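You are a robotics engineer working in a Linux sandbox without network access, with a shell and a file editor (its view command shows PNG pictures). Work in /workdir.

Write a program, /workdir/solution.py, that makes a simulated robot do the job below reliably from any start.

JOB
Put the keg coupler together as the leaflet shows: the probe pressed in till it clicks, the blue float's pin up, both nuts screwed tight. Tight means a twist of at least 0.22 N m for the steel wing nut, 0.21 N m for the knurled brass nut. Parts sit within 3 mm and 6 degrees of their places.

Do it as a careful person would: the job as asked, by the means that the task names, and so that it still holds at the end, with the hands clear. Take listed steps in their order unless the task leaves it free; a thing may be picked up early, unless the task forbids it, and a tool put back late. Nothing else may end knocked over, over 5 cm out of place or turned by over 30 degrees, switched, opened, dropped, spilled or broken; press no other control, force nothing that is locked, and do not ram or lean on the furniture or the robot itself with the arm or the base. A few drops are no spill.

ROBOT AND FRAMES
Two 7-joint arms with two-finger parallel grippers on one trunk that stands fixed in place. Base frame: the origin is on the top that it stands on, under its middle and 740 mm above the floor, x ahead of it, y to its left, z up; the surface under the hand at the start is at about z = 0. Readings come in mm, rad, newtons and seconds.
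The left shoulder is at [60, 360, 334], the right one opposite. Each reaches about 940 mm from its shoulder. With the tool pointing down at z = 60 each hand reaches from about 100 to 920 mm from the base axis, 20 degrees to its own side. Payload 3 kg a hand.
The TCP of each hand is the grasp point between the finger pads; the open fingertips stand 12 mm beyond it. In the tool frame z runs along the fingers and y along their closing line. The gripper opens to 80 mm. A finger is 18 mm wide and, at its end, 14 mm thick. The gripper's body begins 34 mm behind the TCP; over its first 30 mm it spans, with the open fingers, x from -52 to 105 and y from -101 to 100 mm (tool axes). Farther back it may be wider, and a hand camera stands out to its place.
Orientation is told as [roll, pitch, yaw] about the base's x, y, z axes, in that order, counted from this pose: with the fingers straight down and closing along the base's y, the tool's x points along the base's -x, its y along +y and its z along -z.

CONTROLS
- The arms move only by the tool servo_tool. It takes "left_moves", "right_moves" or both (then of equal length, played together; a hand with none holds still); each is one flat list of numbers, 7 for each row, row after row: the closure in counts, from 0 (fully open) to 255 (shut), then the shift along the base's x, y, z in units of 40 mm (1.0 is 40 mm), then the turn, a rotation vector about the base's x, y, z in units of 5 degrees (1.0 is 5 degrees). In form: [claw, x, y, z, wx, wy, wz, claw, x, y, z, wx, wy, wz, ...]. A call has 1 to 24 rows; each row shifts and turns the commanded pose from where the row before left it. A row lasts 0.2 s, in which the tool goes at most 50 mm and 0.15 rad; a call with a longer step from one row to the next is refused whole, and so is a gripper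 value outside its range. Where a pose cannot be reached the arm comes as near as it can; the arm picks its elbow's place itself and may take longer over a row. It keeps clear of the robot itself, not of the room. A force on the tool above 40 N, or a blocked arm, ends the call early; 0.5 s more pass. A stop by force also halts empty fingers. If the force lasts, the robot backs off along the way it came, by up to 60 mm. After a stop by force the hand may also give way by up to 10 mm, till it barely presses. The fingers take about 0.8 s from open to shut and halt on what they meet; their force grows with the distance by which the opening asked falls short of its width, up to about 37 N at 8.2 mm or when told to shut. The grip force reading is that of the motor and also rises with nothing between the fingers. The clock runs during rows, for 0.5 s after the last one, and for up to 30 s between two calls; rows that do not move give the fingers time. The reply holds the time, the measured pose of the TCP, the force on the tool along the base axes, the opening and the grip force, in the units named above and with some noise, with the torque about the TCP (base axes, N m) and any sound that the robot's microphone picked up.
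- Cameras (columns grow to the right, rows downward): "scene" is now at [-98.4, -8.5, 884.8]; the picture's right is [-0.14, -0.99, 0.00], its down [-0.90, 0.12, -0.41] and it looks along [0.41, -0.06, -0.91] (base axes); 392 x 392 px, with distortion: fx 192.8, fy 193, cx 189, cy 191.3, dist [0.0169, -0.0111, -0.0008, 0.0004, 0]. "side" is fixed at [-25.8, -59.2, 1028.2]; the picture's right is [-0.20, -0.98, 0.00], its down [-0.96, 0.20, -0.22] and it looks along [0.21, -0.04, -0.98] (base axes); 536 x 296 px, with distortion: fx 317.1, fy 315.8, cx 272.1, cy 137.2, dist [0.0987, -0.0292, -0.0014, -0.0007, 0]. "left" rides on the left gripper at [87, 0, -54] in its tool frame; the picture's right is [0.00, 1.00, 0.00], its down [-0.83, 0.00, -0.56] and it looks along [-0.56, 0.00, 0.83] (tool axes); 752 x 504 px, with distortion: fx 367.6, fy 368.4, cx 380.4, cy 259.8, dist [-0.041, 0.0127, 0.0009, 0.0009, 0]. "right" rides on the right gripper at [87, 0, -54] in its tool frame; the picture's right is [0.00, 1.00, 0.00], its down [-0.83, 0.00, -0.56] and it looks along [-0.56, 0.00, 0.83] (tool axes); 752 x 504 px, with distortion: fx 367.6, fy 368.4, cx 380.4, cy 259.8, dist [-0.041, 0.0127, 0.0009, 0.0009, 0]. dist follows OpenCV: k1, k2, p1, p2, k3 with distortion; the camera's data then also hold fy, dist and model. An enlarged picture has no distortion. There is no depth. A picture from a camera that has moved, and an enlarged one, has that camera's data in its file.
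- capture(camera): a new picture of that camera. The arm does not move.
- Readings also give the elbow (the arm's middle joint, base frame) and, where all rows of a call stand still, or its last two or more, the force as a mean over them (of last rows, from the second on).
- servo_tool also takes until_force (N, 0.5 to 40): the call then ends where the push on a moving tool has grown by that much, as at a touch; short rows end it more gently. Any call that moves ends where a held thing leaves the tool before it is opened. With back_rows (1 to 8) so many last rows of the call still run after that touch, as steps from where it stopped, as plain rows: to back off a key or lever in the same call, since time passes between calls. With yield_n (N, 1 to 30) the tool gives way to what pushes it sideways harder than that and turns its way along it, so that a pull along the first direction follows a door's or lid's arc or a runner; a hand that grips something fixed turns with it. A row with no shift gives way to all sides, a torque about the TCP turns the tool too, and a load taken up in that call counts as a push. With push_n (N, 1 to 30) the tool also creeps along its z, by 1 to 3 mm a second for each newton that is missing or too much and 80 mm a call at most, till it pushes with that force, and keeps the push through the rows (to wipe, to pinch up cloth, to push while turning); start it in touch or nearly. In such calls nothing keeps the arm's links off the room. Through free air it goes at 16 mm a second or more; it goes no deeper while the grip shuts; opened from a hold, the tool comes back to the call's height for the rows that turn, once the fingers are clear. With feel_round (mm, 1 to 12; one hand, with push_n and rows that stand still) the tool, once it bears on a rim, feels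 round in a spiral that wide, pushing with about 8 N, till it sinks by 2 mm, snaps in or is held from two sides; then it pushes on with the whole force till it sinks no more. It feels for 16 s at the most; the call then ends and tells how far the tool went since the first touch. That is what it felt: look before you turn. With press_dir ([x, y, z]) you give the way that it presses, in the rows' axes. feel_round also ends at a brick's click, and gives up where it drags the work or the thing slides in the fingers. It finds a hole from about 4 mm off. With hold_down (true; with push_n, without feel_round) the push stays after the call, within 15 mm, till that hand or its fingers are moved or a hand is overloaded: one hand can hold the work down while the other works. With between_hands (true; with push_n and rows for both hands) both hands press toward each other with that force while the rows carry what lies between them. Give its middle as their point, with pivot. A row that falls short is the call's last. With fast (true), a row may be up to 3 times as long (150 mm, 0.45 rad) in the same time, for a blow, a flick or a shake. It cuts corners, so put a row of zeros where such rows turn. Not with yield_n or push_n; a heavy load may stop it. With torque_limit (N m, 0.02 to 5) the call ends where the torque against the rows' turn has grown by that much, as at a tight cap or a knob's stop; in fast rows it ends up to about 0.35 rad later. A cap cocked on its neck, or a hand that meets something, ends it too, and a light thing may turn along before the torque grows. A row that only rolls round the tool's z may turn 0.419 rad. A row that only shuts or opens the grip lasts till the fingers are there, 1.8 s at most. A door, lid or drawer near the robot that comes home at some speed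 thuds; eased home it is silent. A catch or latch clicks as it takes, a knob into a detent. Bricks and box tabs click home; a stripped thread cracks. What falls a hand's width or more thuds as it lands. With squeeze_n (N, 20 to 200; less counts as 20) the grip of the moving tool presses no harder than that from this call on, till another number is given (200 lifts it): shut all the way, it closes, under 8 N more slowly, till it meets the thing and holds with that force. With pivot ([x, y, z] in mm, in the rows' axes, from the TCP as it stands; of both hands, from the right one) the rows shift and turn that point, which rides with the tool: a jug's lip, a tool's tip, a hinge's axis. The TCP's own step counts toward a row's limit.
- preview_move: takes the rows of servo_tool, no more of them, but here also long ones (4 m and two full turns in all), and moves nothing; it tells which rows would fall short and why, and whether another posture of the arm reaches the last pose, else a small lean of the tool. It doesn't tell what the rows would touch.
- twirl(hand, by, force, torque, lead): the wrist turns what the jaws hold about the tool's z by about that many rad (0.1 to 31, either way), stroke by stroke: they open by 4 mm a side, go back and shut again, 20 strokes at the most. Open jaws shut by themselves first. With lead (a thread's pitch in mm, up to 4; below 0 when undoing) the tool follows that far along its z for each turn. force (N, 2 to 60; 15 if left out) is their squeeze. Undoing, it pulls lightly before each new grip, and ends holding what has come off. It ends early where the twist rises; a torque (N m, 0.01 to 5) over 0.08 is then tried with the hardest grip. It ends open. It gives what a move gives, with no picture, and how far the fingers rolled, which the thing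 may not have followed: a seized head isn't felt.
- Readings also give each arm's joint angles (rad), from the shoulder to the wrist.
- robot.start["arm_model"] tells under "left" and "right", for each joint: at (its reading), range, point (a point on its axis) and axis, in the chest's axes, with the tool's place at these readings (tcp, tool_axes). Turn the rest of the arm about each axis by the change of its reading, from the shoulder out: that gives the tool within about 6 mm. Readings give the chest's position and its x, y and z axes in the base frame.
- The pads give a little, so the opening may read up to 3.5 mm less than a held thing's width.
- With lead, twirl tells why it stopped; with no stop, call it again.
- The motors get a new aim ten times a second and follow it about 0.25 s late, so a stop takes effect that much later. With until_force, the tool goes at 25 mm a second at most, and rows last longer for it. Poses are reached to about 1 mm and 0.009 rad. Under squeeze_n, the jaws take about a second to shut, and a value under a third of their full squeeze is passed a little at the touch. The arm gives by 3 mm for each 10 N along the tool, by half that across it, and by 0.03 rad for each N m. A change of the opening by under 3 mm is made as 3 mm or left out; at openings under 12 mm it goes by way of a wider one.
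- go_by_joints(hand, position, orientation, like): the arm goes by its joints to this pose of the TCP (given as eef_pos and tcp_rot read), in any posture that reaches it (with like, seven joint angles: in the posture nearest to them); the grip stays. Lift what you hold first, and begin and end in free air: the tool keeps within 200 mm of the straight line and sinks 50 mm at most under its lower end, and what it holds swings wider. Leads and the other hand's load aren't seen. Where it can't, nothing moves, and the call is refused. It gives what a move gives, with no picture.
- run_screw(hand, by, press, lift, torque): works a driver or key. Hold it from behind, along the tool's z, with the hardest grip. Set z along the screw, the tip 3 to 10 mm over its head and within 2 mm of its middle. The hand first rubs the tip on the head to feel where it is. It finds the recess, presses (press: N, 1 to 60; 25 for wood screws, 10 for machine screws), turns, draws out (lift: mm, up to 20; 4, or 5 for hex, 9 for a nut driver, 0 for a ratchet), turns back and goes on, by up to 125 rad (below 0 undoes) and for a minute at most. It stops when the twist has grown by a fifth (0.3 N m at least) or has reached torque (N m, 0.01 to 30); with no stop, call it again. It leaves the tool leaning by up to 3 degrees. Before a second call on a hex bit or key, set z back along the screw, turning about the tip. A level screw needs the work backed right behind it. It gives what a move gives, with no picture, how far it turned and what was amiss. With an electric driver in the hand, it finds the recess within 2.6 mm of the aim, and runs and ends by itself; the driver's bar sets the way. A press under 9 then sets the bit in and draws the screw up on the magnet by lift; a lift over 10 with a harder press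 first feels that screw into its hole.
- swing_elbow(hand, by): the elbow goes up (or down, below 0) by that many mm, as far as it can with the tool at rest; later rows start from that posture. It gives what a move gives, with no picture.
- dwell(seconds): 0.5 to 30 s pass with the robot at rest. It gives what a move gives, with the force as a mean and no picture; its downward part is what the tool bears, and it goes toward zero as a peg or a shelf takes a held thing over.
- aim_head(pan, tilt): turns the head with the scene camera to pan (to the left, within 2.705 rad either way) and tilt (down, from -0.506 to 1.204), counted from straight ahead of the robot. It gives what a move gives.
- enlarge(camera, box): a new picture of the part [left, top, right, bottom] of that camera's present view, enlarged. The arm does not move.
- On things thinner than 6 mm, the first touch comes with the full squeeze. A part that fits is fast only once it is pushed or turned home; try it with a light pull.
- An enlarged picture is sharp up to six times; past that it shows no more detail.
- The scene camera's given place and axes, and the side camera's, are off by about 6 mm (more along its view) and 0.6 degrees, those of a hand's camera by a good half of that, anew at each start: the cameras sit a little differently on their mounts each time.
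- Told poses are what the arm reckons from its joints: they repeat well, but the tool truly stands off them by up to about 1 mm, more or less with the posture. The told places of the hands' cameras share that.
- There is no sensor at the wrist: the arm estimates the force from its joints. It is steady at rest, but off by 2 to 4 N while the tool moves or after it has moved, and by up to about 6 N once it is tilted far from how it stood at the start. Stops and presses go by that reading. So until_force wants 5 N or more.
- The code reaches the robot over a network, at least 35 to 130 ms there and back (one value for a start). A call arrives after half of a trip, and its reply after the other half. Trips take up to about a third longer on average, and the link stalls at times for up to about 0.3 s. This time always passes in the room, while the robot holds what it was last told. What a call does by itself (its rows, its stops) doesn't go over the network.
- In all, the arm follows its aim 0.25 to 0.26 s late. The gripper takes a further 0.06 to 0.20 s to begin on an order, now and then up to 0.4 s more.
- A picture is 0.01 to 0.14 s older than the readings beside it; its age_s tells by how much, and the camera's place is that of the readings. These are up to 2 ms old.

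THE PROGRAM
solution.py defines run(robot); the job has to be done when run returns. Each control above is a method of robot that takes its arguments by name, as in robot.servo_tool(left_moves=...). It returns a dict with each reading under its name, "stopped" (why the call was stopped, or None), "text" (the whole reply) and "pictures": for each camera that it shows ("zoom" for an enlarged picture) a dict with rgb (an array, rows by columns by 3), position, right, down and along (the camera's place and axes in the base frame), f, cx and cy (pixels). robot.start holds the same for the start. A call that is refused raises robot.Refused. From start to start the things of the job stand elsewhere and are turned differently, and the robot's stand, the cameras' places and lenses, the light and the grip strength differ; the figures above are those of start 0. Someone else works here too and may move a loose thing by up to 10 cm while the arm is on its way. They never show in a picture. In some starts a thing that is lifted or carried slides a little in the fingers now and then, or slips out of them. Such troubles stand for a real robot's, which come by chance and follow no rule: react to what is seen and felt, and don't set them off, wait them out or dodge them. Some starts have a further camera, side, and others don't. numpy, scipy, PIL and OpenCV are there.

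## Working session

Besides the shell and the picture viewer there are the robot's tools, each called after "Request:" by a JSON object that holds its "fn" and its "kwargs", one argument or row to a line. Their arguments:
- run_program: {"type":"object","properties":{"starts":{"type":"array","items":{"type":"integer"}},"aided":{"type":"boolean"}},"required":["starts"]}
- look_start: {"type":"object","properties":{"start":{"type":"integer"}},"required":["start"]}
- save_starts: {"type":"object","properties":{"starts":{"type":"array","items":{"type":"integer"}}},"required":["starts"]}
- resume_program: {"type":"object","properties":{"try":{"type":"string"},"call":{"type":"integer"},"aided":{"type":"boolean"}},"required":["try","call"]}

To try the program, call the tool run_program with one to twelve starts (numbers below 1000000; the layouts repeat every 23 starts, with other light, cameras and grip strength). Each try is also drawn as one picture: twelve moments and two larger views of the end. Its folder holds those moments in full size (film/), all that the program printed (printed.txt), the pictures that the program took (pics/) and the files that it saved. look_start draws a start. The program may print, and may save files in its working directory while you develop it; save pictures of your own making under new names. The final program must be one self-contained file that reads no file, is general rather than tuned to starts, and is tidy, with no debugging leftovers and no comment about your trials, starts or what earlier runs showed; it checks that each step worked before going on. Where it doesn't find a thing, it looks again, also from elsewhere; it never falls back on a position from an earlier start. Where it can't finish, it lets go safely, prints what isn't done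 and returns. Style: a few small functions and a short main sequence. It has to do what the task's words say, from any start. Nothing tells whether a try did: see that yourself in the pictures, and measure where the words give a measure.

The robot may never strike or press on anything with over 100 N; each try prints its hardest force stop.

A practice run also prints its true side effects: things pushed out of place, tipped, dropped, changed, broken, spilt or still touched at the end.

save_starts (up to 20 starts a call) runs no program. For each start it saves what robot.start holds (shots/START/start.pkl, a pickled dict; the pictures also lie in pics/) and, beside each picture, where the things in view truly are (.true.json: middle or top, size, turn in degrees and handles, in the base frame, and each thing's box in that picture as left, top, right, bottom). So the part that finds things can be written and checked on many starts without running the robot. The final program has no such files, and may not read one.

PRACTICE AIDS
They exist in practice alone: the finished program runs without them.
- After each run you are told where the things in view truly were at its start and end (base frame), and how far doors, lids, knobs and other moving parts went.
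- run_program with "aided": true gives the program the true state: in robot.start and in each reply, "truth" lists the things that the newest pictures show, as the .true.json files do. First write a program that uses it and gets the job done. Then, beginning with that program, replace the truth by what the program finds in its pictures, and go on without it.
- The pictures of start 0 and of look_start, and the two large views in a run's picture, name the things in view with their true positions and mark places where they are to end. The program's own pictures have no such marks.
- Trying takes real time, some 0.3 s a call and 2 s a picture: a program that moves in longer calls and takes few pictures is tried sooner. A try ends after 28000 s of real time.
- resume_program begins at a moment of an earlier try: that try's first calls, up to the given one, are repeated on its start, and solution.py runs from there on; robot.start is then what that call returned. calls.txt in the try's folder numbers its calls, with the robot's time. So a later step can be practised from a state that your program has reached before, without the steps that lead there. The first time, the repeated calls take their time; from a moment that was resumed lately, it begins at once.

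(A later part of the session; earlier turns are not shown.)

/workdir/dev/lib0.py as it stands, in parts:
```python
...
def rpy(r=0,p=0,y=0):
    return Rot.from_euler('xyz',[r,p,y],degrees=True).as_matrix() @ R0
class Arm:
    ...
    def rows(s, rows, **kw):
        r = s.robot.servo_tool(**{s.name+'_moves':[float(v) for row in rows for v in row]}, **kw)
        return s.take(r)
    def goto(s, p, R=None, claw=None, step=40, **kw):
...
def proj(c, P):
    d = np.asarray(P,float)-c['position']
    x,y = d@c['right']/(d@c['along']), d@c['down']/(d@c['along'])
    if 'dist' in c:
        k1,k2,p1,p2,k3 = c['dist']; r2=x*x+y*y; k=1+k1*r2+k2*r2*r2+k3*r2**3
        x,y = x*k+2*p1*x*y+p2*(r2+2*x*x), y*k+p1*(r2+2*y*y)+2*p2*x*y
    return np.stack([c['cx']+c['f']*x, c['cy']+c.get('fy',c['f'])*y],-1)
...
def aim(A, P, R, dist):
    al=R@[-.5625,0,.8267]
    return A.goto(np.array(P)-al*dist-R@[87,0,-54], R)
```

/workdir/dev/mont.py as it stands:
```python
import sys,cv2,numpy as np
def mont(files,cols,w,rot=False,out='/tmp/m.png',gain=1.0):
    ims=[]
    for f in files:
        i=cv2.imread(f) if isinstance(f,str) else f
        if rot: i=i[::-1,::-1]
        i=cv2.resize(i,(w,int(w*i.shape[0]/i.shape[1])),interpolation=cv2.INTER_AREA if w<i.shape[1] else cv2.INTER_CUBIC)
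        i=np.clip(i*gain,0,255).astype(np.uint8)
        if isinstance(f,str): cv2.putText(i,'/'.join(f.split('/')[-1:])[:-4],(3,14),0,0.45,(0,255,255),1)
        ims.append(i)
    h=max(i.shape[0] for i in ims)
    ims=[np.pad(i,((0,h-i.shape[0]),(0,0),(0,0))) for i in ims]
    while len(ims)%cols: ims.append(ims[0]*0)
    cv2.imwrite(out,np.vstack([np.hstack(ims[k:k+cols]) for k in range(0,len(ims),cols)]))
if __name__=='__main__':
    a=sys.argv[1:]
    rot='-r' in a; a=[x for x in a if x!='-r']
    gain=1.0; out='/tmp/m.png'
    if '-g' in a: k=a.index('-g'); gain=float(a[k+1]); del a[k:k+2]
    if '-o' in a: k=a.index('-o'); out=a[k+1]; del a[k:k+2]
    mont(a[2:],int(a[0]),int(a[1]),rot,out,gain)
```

View /tmp/m1.png

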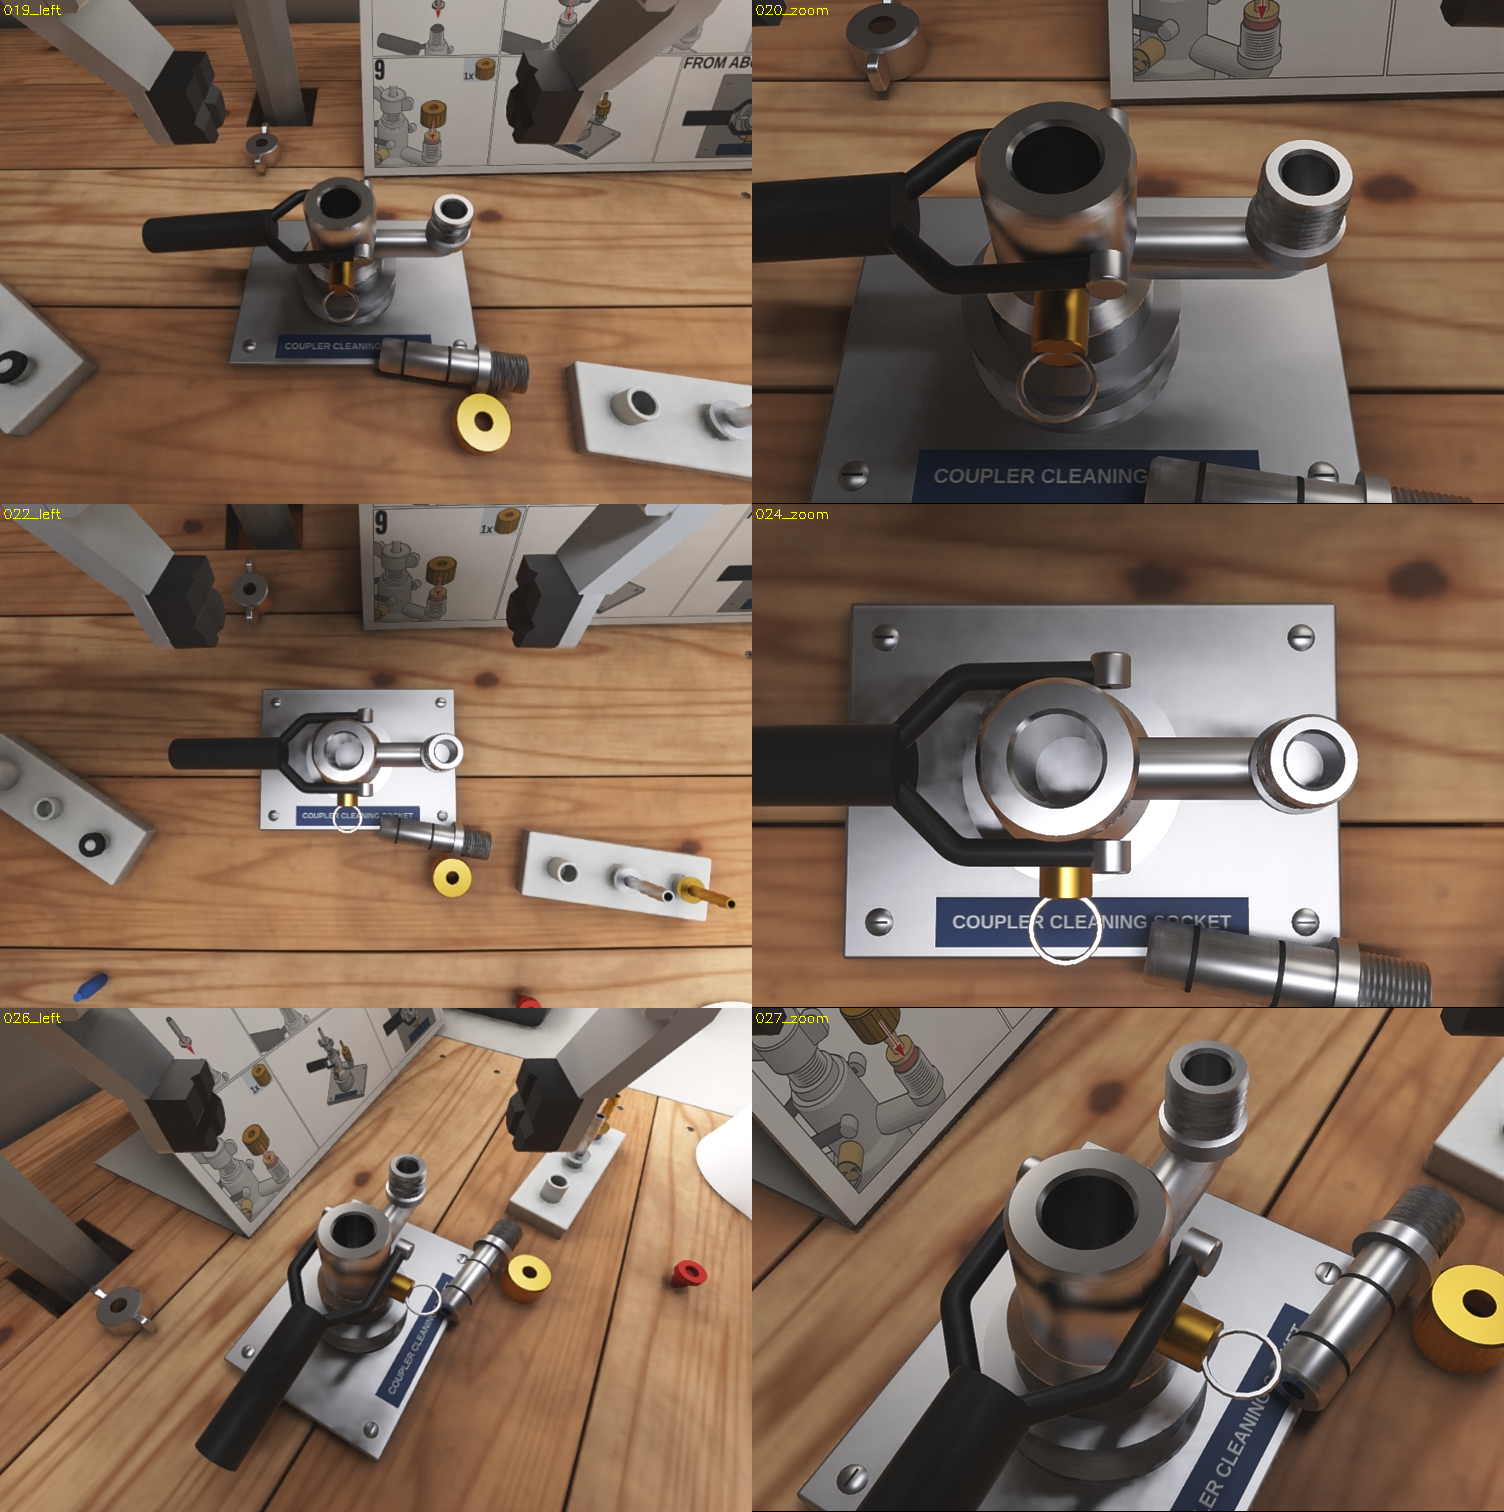

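View /tmp/m2.png

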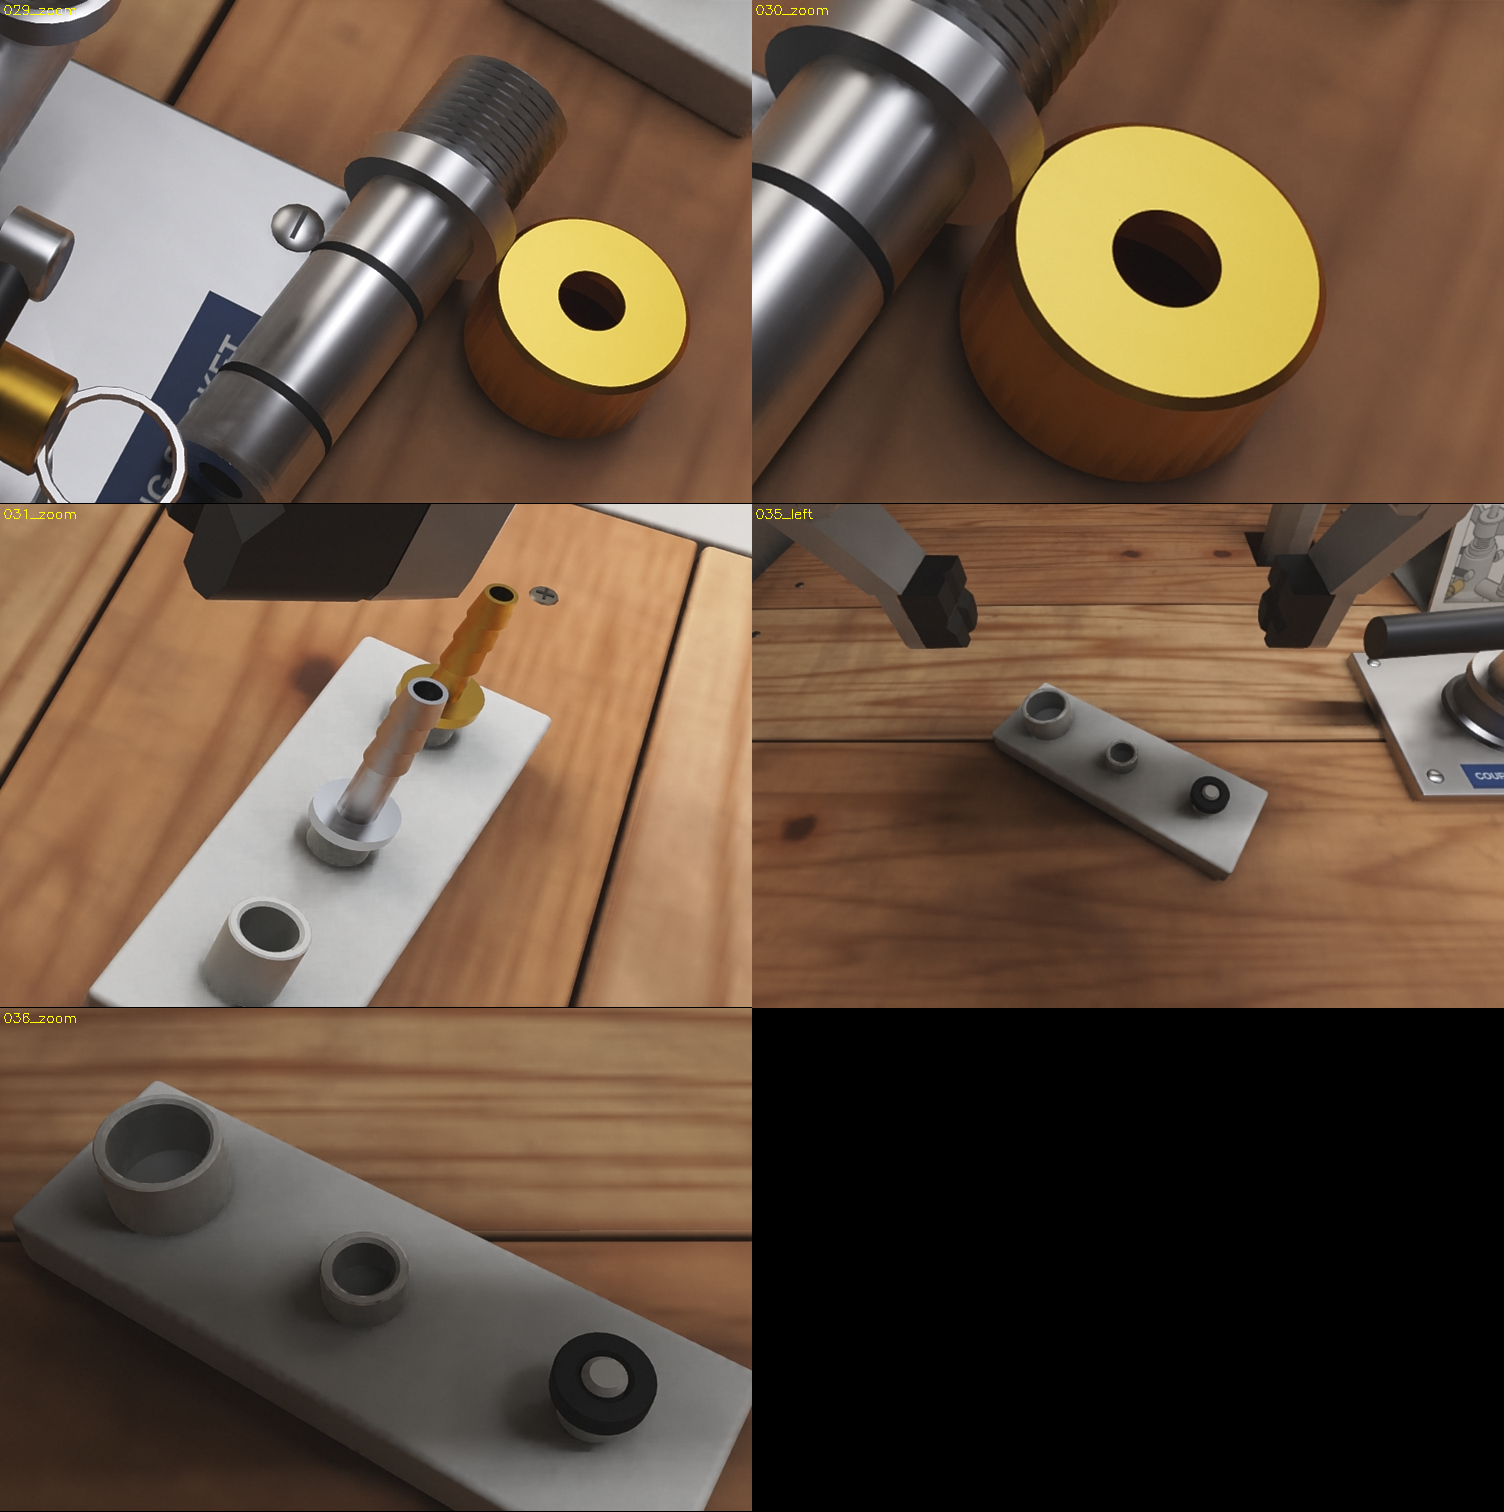

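```bash
cd /workdir; python3 -c "
import pickle,numpy as np,cv2,scipy
print(cv2.__version__, scipy.__version__, np.__version__, hasattr(cv2,'SIFT_create'))
np.set_printoptions(precision=3,suppress=True,linewidth=200)
from scipy.spatial.transform import Rotation as Rot
R0=np.diag([-1.,1,-1])
for s in range(23):
    st=pickle.load(open(f'shots/{s}/start.pkl','rb'))
    o=[]
    for h in ('left','right'):
        c=st['pictures'][h]; R=Rot.from_euler('xyz',st[h+'_tcp_rot']).as_matrix()@R0
        o+= [R.T@(c['position']-st[h+'_eef_pos']), R.T@c['along'], c['f'],c['cx'],c['cy'],c['rgb'].shape[:2]]
    print(s,*o, st['pictures']['scene']['f'],st['pictures']['scene']['rgb'].shape, st['chest position'])
"; which gcc g++ cc clang; python3 -c "import numba" ; python3 -c "import matplotlib"; python3 -c "import mujoco"
```

```text
4.12.0 1.16.1 2.3.5 True
0 [ 86.9  -0.1 -53.2] [-0.562  0.     0.827] 367.6 380.4 259.8 (504, 752) [ 87.    -0.11 -54.8 ] [-0.563  0.001  0.827] 367.6 380.4 259.8 (504, 752) 192.8 (392, 392, 3) [-0.3, -0.1, 333.8]
1 [ 86.4  -0.1 -53.2] [-0.563  0.     0.827] 367.6 380.4 259.8 (504, 752) [ 86.9  -0.1 -54. ] [-0.564  0.001  0.826] 367.6 380.4 259.8 (504, 752) 171.7 (392, 392, 3) [-0.0, -0.0, 334.2]
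2 [ 86.893  -0.2   -53.374] [-0.561 -0.     0.828] 367.6 380.4 259.8 (504, 752) [ 86.301  -0.427 -54.4  ] [-0.561 -0.001  0.828] 367.6 380.4 259.8 (504, 752) 208.8 (392, 392, 3) [-0.1, -0.1, 334.0]
3 [ 86.2    -0.028 -53.6  ] [-0.562  0.     0.827] 367.6 380.4 259.8 (504, 752) [ 85.991  -0.21  -54.772] [-0.562  0.001  0.827] 367.6 380.4 259.8 (504, 752) 194.1 (392, 392, 3) [0.1, 0.1, 333.9]
4 [ 86.8     0.113 -53.3  ] [-0.563  0.     0.827] 367.6 380.4 259.8 (504, 752) [ 86.7   0.5 -54.5] [-0.563  0.001  0.827] 367.6 380.4 259.8 (504, 752) 168.7 (392, 392, 3) [0.2, -0.1, 334.2]
5 [ 86.5   0.2 -53.3] [-0.562 -0.     0.827] 367.6 380.4 259.8 (504, 752) [ 86.1  -0.5 -54.6] [-0.562 -0.     0.827] 367.6 380.4 259.8 (504, 752) 210.2 (392, 392, 3) [0.0, 0.0, 334.0]
6 [ 86.8     0.174 -53.5  ] [-0.563 -0.001  0.827] 367.6 380.4 259.8 (504, 752) [ 86.999   0.374 -54.2  ] [-0.563 -0.001  0.827] 367.6 380.4 259.8 (504, 752) 170.5 (392, 392, 3) [-0.1, -0.1, 334.0]
7 [ 86.6  -0.3 -53.4] [-0.563 -0.     0.826] 367.6 380.4 259.8 (504, 752) [ 86.801  -0.626 -54.5  ] [-0.563 -0.     0.826] 367.6 380.4 259.8 (504, 752) 199.8 (392, 392, 3) [0.0, 0.1, 334.0]
8 [ 86.6    -0.027 -53.3  ] [-0.561 -0.001  0.828] 367.6 380.4 259.8 (504, 752) [ 86.1     0.186 -54.6  ] [-0.561 -0.     0.828] 367.6 380.4 259.8 (504, 752) 206.2 (392, 392, 3) [-0.0, 0.1, 334.0]
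9 [ 86.7     0.073 -53.2  ] [-0.562  0.002  0.827] 367.6 380.4 259.8 (504, 752) [ 87.154   0.    -54.413] [-0.562  0.003  0.827] 367.6 380.4 259.8 (504, 752) 189.9 (392, 392, 3) [-0.0, -0.0, 333.9]
10 [ 86.4  -0.2 -53.2] [-0.562  0.     0.827] 367.6 380.4 259.8 (504, 752) [ 87.      0.074 -54.4  ] [-0.562 -0.     0.827] 367.6 380.4 259.8 (504, 752) 182.1 (392, 392, 3) [-0.1, 0.0, 333.8]
11 [ 86.5    -0.133 -53.2  ] [-0.562 -0.     0.827] 367.6 380.4 259.8 (504, 752) [ 86.901  -0.326 -53.9  ] [-0.562 -0.     0.828] 367.6 380.4 259.8 (504, 752) 186.1 (392, 392, 3) [-0.2, 0.1, 334.0]
12 [ 86.6   0.  -53.3] [-0.563 -0.     0.826] 367.6 380.4 259.8 (504, 752) [ 86.3  -0.4 -54.7] [-0.562 -0.     0.827] 367.6 380.4 259.8 (504, 752) 210.9 (392, 392, 3) [-0.1, -0.1, 334.0]
13 [ 86.8   0.2 -53.1] [-0.562  0.001  0.827] 367.6 380.4 259.8 (504, 752) [ 86.7   0.3 -54.4] [-0.562  0.     0.827] 367.6 380.4 259.8 (504, 752) 168.1 (392, 392, 3) [0.2, 0.1, 334.1]
14 [ 86.8   0.  -53.2] [-0.563  0.001  0.827] 367.6 380.4 259.8 (504, 752) [ 87.2   0.1 -54.5] [-0.563  0.001  0.826] 367.6 380.4 259.8 (504, 752) 173.7 (392, 392, 3) [0.1, -0.1, 334.0]
15 [ 86.9   0.1 -53.1] [-0.562  0.     0.827] 367.6 380.4 259.8 (504, 752) [ 86.8  -0.6 -54.5] [-0.562  0.001  0.827] 367.6 380.4 259.8 (504, 752) 201.1 (392, 392, 3) [-0.0, -0.0, 334.0]
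16 [ 86.499   0.373 -53.3  ] [-0.563 -0.001  0.827] 367.6 380.4 259.8 (504, 752) [ 86.7   0.5 -54.4] [-0.562 -0.     0.827] 367.6 380.4 259.8 (504, 752) 209.4 (392, 392, 3) [0.1, 0.0, 334.2]
17 [ 86.4   0.1 -53.3] [-0.561  0.001  0.828] 367.6 380.4 259.8 (504, 752) [ 86.019  -0.028 -54.456] [-0.561  0.001  0.828] 367.6 380.4 259.8 (504, 752) 180.2 (392, 392, 3) [-0.1, -0.1, 334.0]
18 [ 86.9   0.  -53.2] [-0.562 -0.001  0.827] 367.6 380.4 259.8 (504, 752) [ 87.009   0.8   -54.226] [-0.562 -0.001  0.827] 367.6 380.4 259.8 (504, 752) 184.3 (392, 392, 3) [-0.1, -0.0, 334.0]
19 [ 86.6   0.  -53.3] [-0.563  0.001  0.827] 367.6 380.4 259.8 (504, 752) [ 86.6   0.3 -54.3] [-0.563  0.001  0.827] 367.6 380.4 259.8 (504, 752) 181.4 (392, 392, 3) [-0.1, -0.1, 334.0]
20 [ 86.6     0.073 -53.2  ] [-0.562 -0.002  0.827] 367.6 380.4 259.8 (504, 752) [ 86.1    -0.172 -54.6  ] [-0.562 -0.     0.827] 367.6 380.4 259.8 (504, 752) 171.1 (392, 392, 3) [-0.0, 0.0, 334.0]
21 [ 86.7     0.127 -53.3  ] [-0.563  0.     0.826] 367.6 380.4 259.8 (504, 752) [ 86.8    -0.026 -54.4  ] [-0.563 -0.001  0.826] 367.6 380.4 259.8 (504, 752) 193.5 (392, 392, 3) [0.1, -0.1, 334.0]
22 [ 86.8  -0.3 -53. ] [-0.562  0.001  0.827] 367.6 380.4 259.8 (504, 752) [ 87.009  -0.3   -54.326] [-0.562  0.001  0.827] 367.6 380.4 259.8 (504, 752) 180.4 (392, 392, 3) [0.2, 0.1, 333.9]which: no gcc in (/usr/local/sbin:/usr/local/bin:/usr/sbin:/usr/bin:/sbin:/bin)
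which: no g++ in (/usr/local/sbin:/usr/local/bin:/usr/sbin:/usr/bin:/sbin:/bin)
which: no cc in (/usr/local/sbin:/usr/local/bin:/usr/sbin:/usr/bin:/sbin:/bin)
which: no clang in (/usr/local/sbin:/usr/local/bin:/usr/sbin:/usr/bin:/sbin:/bin)
Traceback (most recent call last):
  File "<string>", line 1, in <module>
    import numba
ModuleNotFoundError: No module named 'numba'
Traceback (most recent call last):
  File "<string>", line 1, in <module>
    import matplotlib
ModuleNotFoundError: No module named 'matplotlib'
```

```bash
cd /workdir; python3 dev/mont.py 4 480 shots/{12,13,14,15,16,17,18,19,20,21,22}/pics/000_side.png -o /tmp/m1.png; python3 dev/mont.py 6 320 shots/{0,1,2,3,4,5,6,7,8,9,10,11,12,13,14,15,16,17,18,19,20,21,22}/pics/000_left.png -o /tmp/m2.png
```

```text
(no output)
```

View /tmp/m1.png

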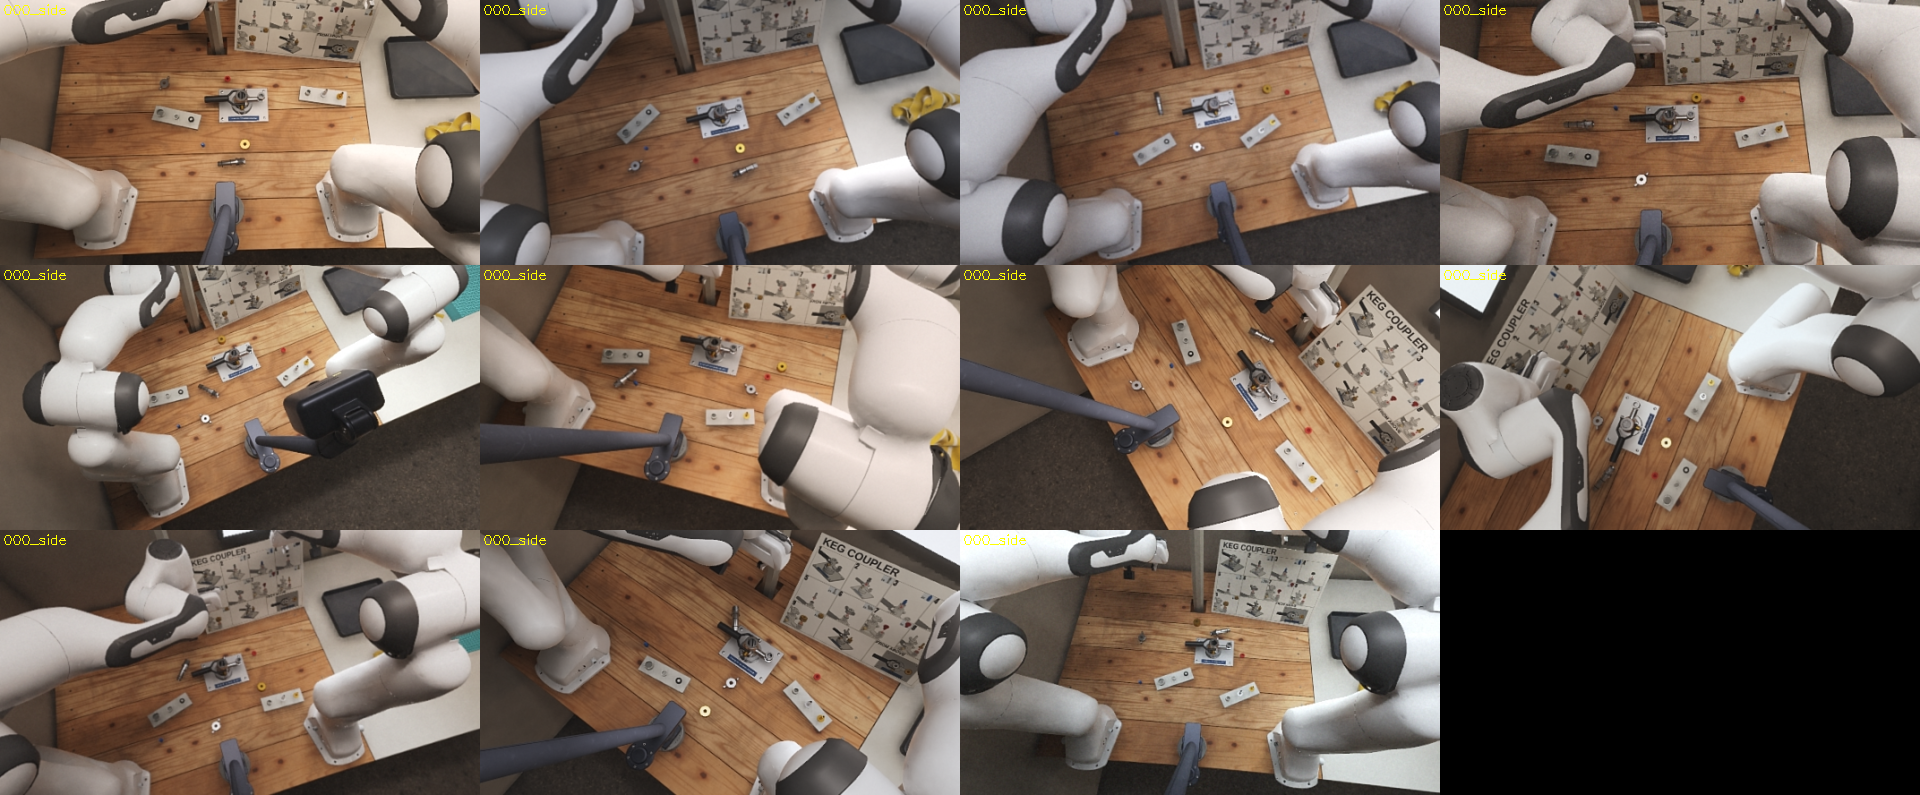

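View /tmp/m2.png

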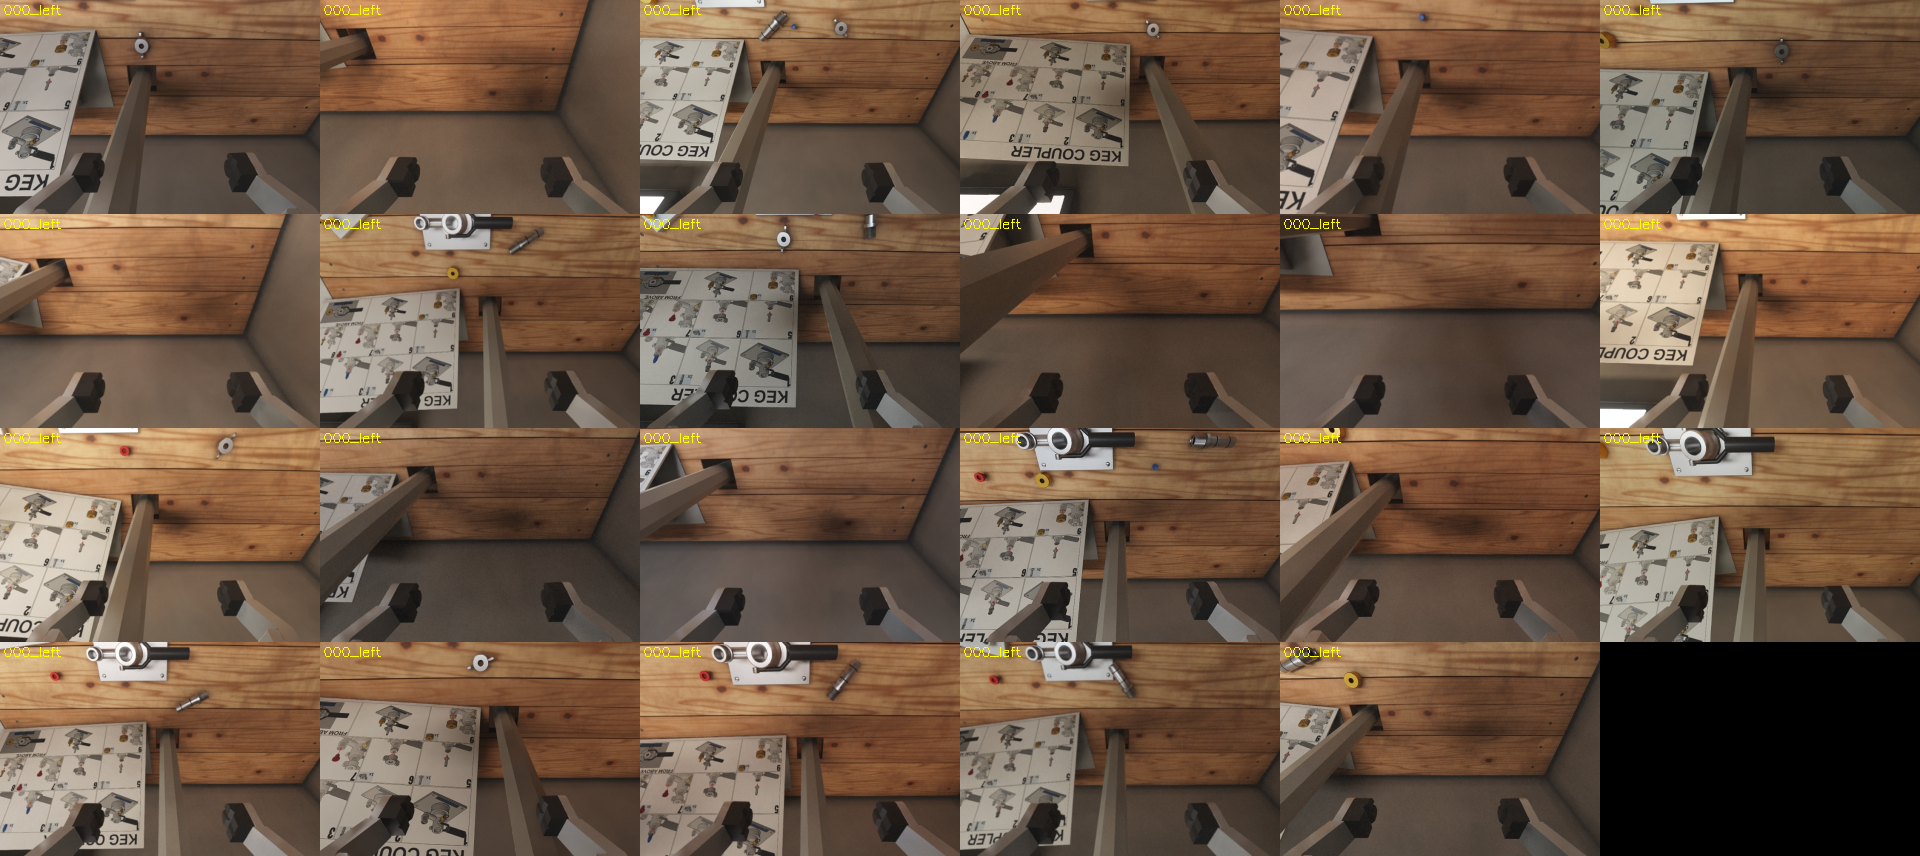

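```bash
cd /workdir; cat >> dev/lib0.py <<'EOF'
LOG=[]
def snap(robot, A, box=None, cam=None):
    cam = cam or A.name
    r = robot.capture(camera=cam) if box is None else robot.enlarge(camera=cam, box=box)
    c = list(r['pictures'].values())[0]
    LOG.append(dict(c, cam=cam, state={k:v for k,v in A.r.items() if k!='pictures'}))
    pickle.dump(LOG, open('log.pkl','wb'))
    return c
EOF
cat dev/lib0.py > solution.py; cat >> solution.py <<'EOF'
def run(robot):
    L, R = Arm(robot,'left'), Arm(robot,'right')
    R.goto([400,-460,380], rpy(0,0,0))
    L.goto([380,80,330], rpy(0,0,0))
    C=[300,-40,0]
    for (r,p,y),d in (((0,0,0),330),((0,30,0),400),((0,0,-50),330),((0,0,-100),330),((0,0,-50),260),((0,0,0),260),((0,0,60),300),((0,30,60),380),((0,25,-60),380)):
        aim(L,C,rpy(r,p,y),d); L.rows([[0]*7]*2); print(L.p, L.r['left_joint angles'], L.r['left_tcp_rot'], L.r['time_s']); snap(robot,L)
    L.goto([330,60,250], rpy(0,0,0))
    snap(robot,L,[130,330,330,463])
    R.goto([330,-260,330], rpy(0,0,0))
    R.goto([330,-160,300], rpy(0,-40,90))
    c=snap(robot,R)
    u,v=proj(c,L.p); snap(robot,R,[int(u-90),int(v-60),int(u+90),int(v+60)])
    L.goto([330,60,250], rpy(0,0,-45))
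    c=snap(robot,R)
    snap(robot,R,[int(u-90),int(v-60),int(u+90),int(v+60)])
    L.goto([330,60,250], rpy(0,0,-90))
    c=snap(robot,R)
    snap(robot,R,[int(u-90),int(v-60),int(u+90),int(v+60)])
    L.goto([330,60,250], rpy(0,0,-90),claw=255); L.rows([[255]+[0]*6]*5)
    snap(robot,R,[int(u-90),int(v-60),int(u+90),int(v+60)])
    snap(robot,L,[280,330,480,463])
    print(L.r['text'])
    print(robot.preview_move(left_moves=[0,-5,0,-5,0,0,0, 0,0,0,0,0,0,-30, 0,0,0,0,0,0,-30])['text'])
    r=robot.go_by_joints(hand='left',position=[300,200,300],orientation=[0,0,0.5]); print(r['text'])
EOF
```

```text
(no output)
```

Request:
{"fn": "run_program", "kwargs": {
  "starts": [0]
}}

```text
start 0: the program ran to its end; ended at 53 s after 47 calls; force stops 0; side effects: none; picture: runs/006_start0/film.png
truly, at the start (base frame, mm): steel hose tail middle [236.0, -261.0, 43.0], turned 81.0 degrees; red gas valve middle [136.0, -187.0, 10.0], turned 71.0 degrees; brass hose tail middle [228.0, -310.0, 39.0], turned 81.0 degrees; steel probe middle [269.0, -114.0, 20.0], turned -5.0 degrees; steel wing nut middle [469.0, 35.0, 10.0], turned -178.0 degrees; knurled brass nut middle [238.0, -128.0, 10.0], turned -143.0 degrees; leaflet middle [541.0, -266.0, 133.0], turned -88.0 degrees; beer parts holder middle [290.0, 189.0, 16.0], turned -122.0 degrees; gas parts holder middle [236.0, -261.0, 17.0], turned -99.0 degrees
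truly, at the end (base frame, mm): blue check float middle [150.0, 154.0, 13.0], turned 175.0 degrees; black seal middle [263.0, 147.0, 28.0], turned 58.0 degrees; steel hose tail middle [236.0, -261.0, 43.0], turned 81.0 degrees; red gas valve middle [136.0, -187.0, 10.0], turned 71.0 degrees; brass hose tail middle [228.0, -310.0, 39.0], turned 81.0 degrees; steel probe middle [269.0, -114.0, 20.0], turned -5.0 degrees; steel wing nut middle [469.0, 35.0, 10.0], turned -178.0 degrees; knurled brass nut middle [238.0, -128.0, 10.0], turned -143.0 degrees; beer parts holder middle [290.0, 189.0, 16.0], turned -122.0 degrees; leaflet middle [541.0, -266.0, 133.0], turned -88.0 degrees; gas parts holder middle [236.0, -261.0, 17.0], turned -99.0 degrees
, 0.237, 2.103, 0.387, 1.403, 0.705] [-0.004, 0.522, 0.0] 8.3
[237.1  34.9 218.7] [0.752, -0.375, 0.344, 2.77, 0.18, 0.744, 0.066] [0.003, 0.007, -0.874] 11.7
[317.   56.9 218.6] [0.775, -0.276, 0.098, 2.698, 0.038, 0.714, -0.902] [0.004, -0.001, -1.742] 15.0
[261.3   5.6 160.8] [0.738, -0.099, 0.325, 2.702, 0.072, 0.531, 0.127] [-0.005, -0.002, -0.873] 18.2
[241.1 -40.  161.5] [0.724, -0.012, 0.424, 2.595, 0.003, 0.562, 1.145] [0.005, -0.002, 0.0] 21.4
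[ 258.9 -110.5  194.4] [-0.552, -0.761, 1.662, 2.276, 0.934, 1.028, 1.578] [0.0, 0.002, 1.044] 27.1
[310.4 -22.9 288.4] [-0.262, -0.539, 1.03, 2.496, 1.117, 1.161, 1.164] [0.0, 0.527, 1.049] 29.8
[297.2 -36.8 289.7] [-0.241, 0.202, 1.33, 2.065, -0.162, 1.47, 0.133] [0.0, 0.435, -1.047] 34.7
time_s: 50.2
left_eef_pos: [329.8, 60.1, 250.0]
left_tcp_rot: [0.002, -0.005, -1.569]
left_wrist_force: [0.6, 0.2, -0.9]
left_mean force: [0.48, 0.21, -1.0]
left_moment: [-0.02, 0.07, 0.06]
left_width: 0.0
left_grip_force: 29.0
left_joint angles: [0.105, -0.428, 0.745, 2.634, 0.382, 0.864, -1.019]
left_elbow: [-21.0, 311.9, 647.1]
right_eef_pos: [329.9, -160.6, 300.7]
right_tcp_rot: [0.003, -0.689, 1.569]
right_wrist_force: [-1.1, 0.9, 0.0]
right_mean force: [-1.11, 0.83, 0.0]
right_moment: [0.01, -0.09, -0.09]
right_width: 80.0
right_grip_force: 0.1
right_joint angles: [0.888, -0.906, -0.538, 3.005, 0.318, 0.656, -1.33]
right_elbow: [-37.1, -546.1, 585.0]
left joints allow a turn about the tool's z of: [2.793, -3.491]
chest position: [-0.3, -0.1, 333.8]
chest axes: [[1.0, 0.0, 0.0], [0.0, 1.0, 0.0], [0.0, 0.0, 1.0]]
head pan, tilt: [-0.136, 1.147]
left hand would fall short: row 3 (row 3: joint 7 at its end (1 is at the shoulder); short by 0.0 mm and 0.82 rad; another posture of the arm reaches the last pose)
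time_s: 53.3
left_eef_pos: [300.0, 200.3, 299.7]
left_tcp_rot: [-0.002, -0.002, 0.501]
left_wrist_force: [0.2, -0.2, -0.8]
left_moment: [0.07, 0.03, 0.0]
left_width: 0.0
left_grip_force: 28.5
left_joint angles: [-0.489, -1.37, 0.908, 2.793, 0.883, 1.588, 0.286]
left_elbow: [-174.1, 162.0, 446.8]
right_eef_pos: [329.9, -160.6, 300.8]
right_tcp_rot: [0.003, -0.689, 1.569]
right_wrist_force: [-1.1, 0.8, 0.0]
right_moment: [0.01, -0.09, -0.09]
right_width: 80.0
right_grip_force: 0.1
right_joint angles: [0.888, -0.906, -0.538, 3.005, 0.318, 0.656, -1.33]
right_elbow: [-37.1, -546.1, 585.0]
chest position: [-0.3, -0.1, 333.8]
chest axes: [[1.0, 0.0, 0.0], [0.0, 1.0, 0.0], [0.0, 0.0, 1.0]]
head pan, tilt: [-0.136, 1.147]
```

```bash
cd /workdir/runs/006_start0; ls . pics/*.png; head -4 printed.txt; F=($(ls pics/*.png | grep -v 000_)); python3 /workdir/dev/mont.py -r 3 620 ${F[@]:0:9} -o /tmp/m1.png;  python3 /workdir/dev/mont.py -r 3 640 ${F[@]:9:9} -o /tmp/m2.png
```

```text
pics/000_left.png
pics/000_right.png
pics/000_scene.png
pics/000_side.png
pics/006_left.png
pics/009_left.png
pics/013_left.png
pics/016_left.png
pics/020_left.png
pics/023_left.png
pics/027_left.png
pics/030_left.png
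pics/034_left.png
pics/036_zoom.png
pics/040_right.png
pics/041_zoom.png
pics/044_right.png
pics/045_zoom.png
pics/047_right.png
pics/048_zoom.png
pics/052_zoom.png
pics/053_zoom.png

.:
calls.txt
film
film.png
log.pkl
pics
printed.txt
solution.py
[201.4 -40.6 219.2] [0.738, -0.216, 0.506, 2.608, 0.157, 0.73, 1.115] [0.0, 0.0, 0.0] 5.7
[319.4 -39.1 308.2] [0.606, 0.012, 0.237, 2.103, 0.387, 1.403, 0.705] [-0.004, 0.522, 0.0] 8.3
[237.1  34.9 218.7] [0.752, -0.375, 0.344, 2.77, 0.18, 0.744, 0.066] [0.003, 0.007, -0.874] 11.7
[317.   56.9 218.6] [0.775, -0.276, 0.098, 2.698, 0.038, 0.714, -0.902] [0.004, -0.001, -1.742] 15.0
```

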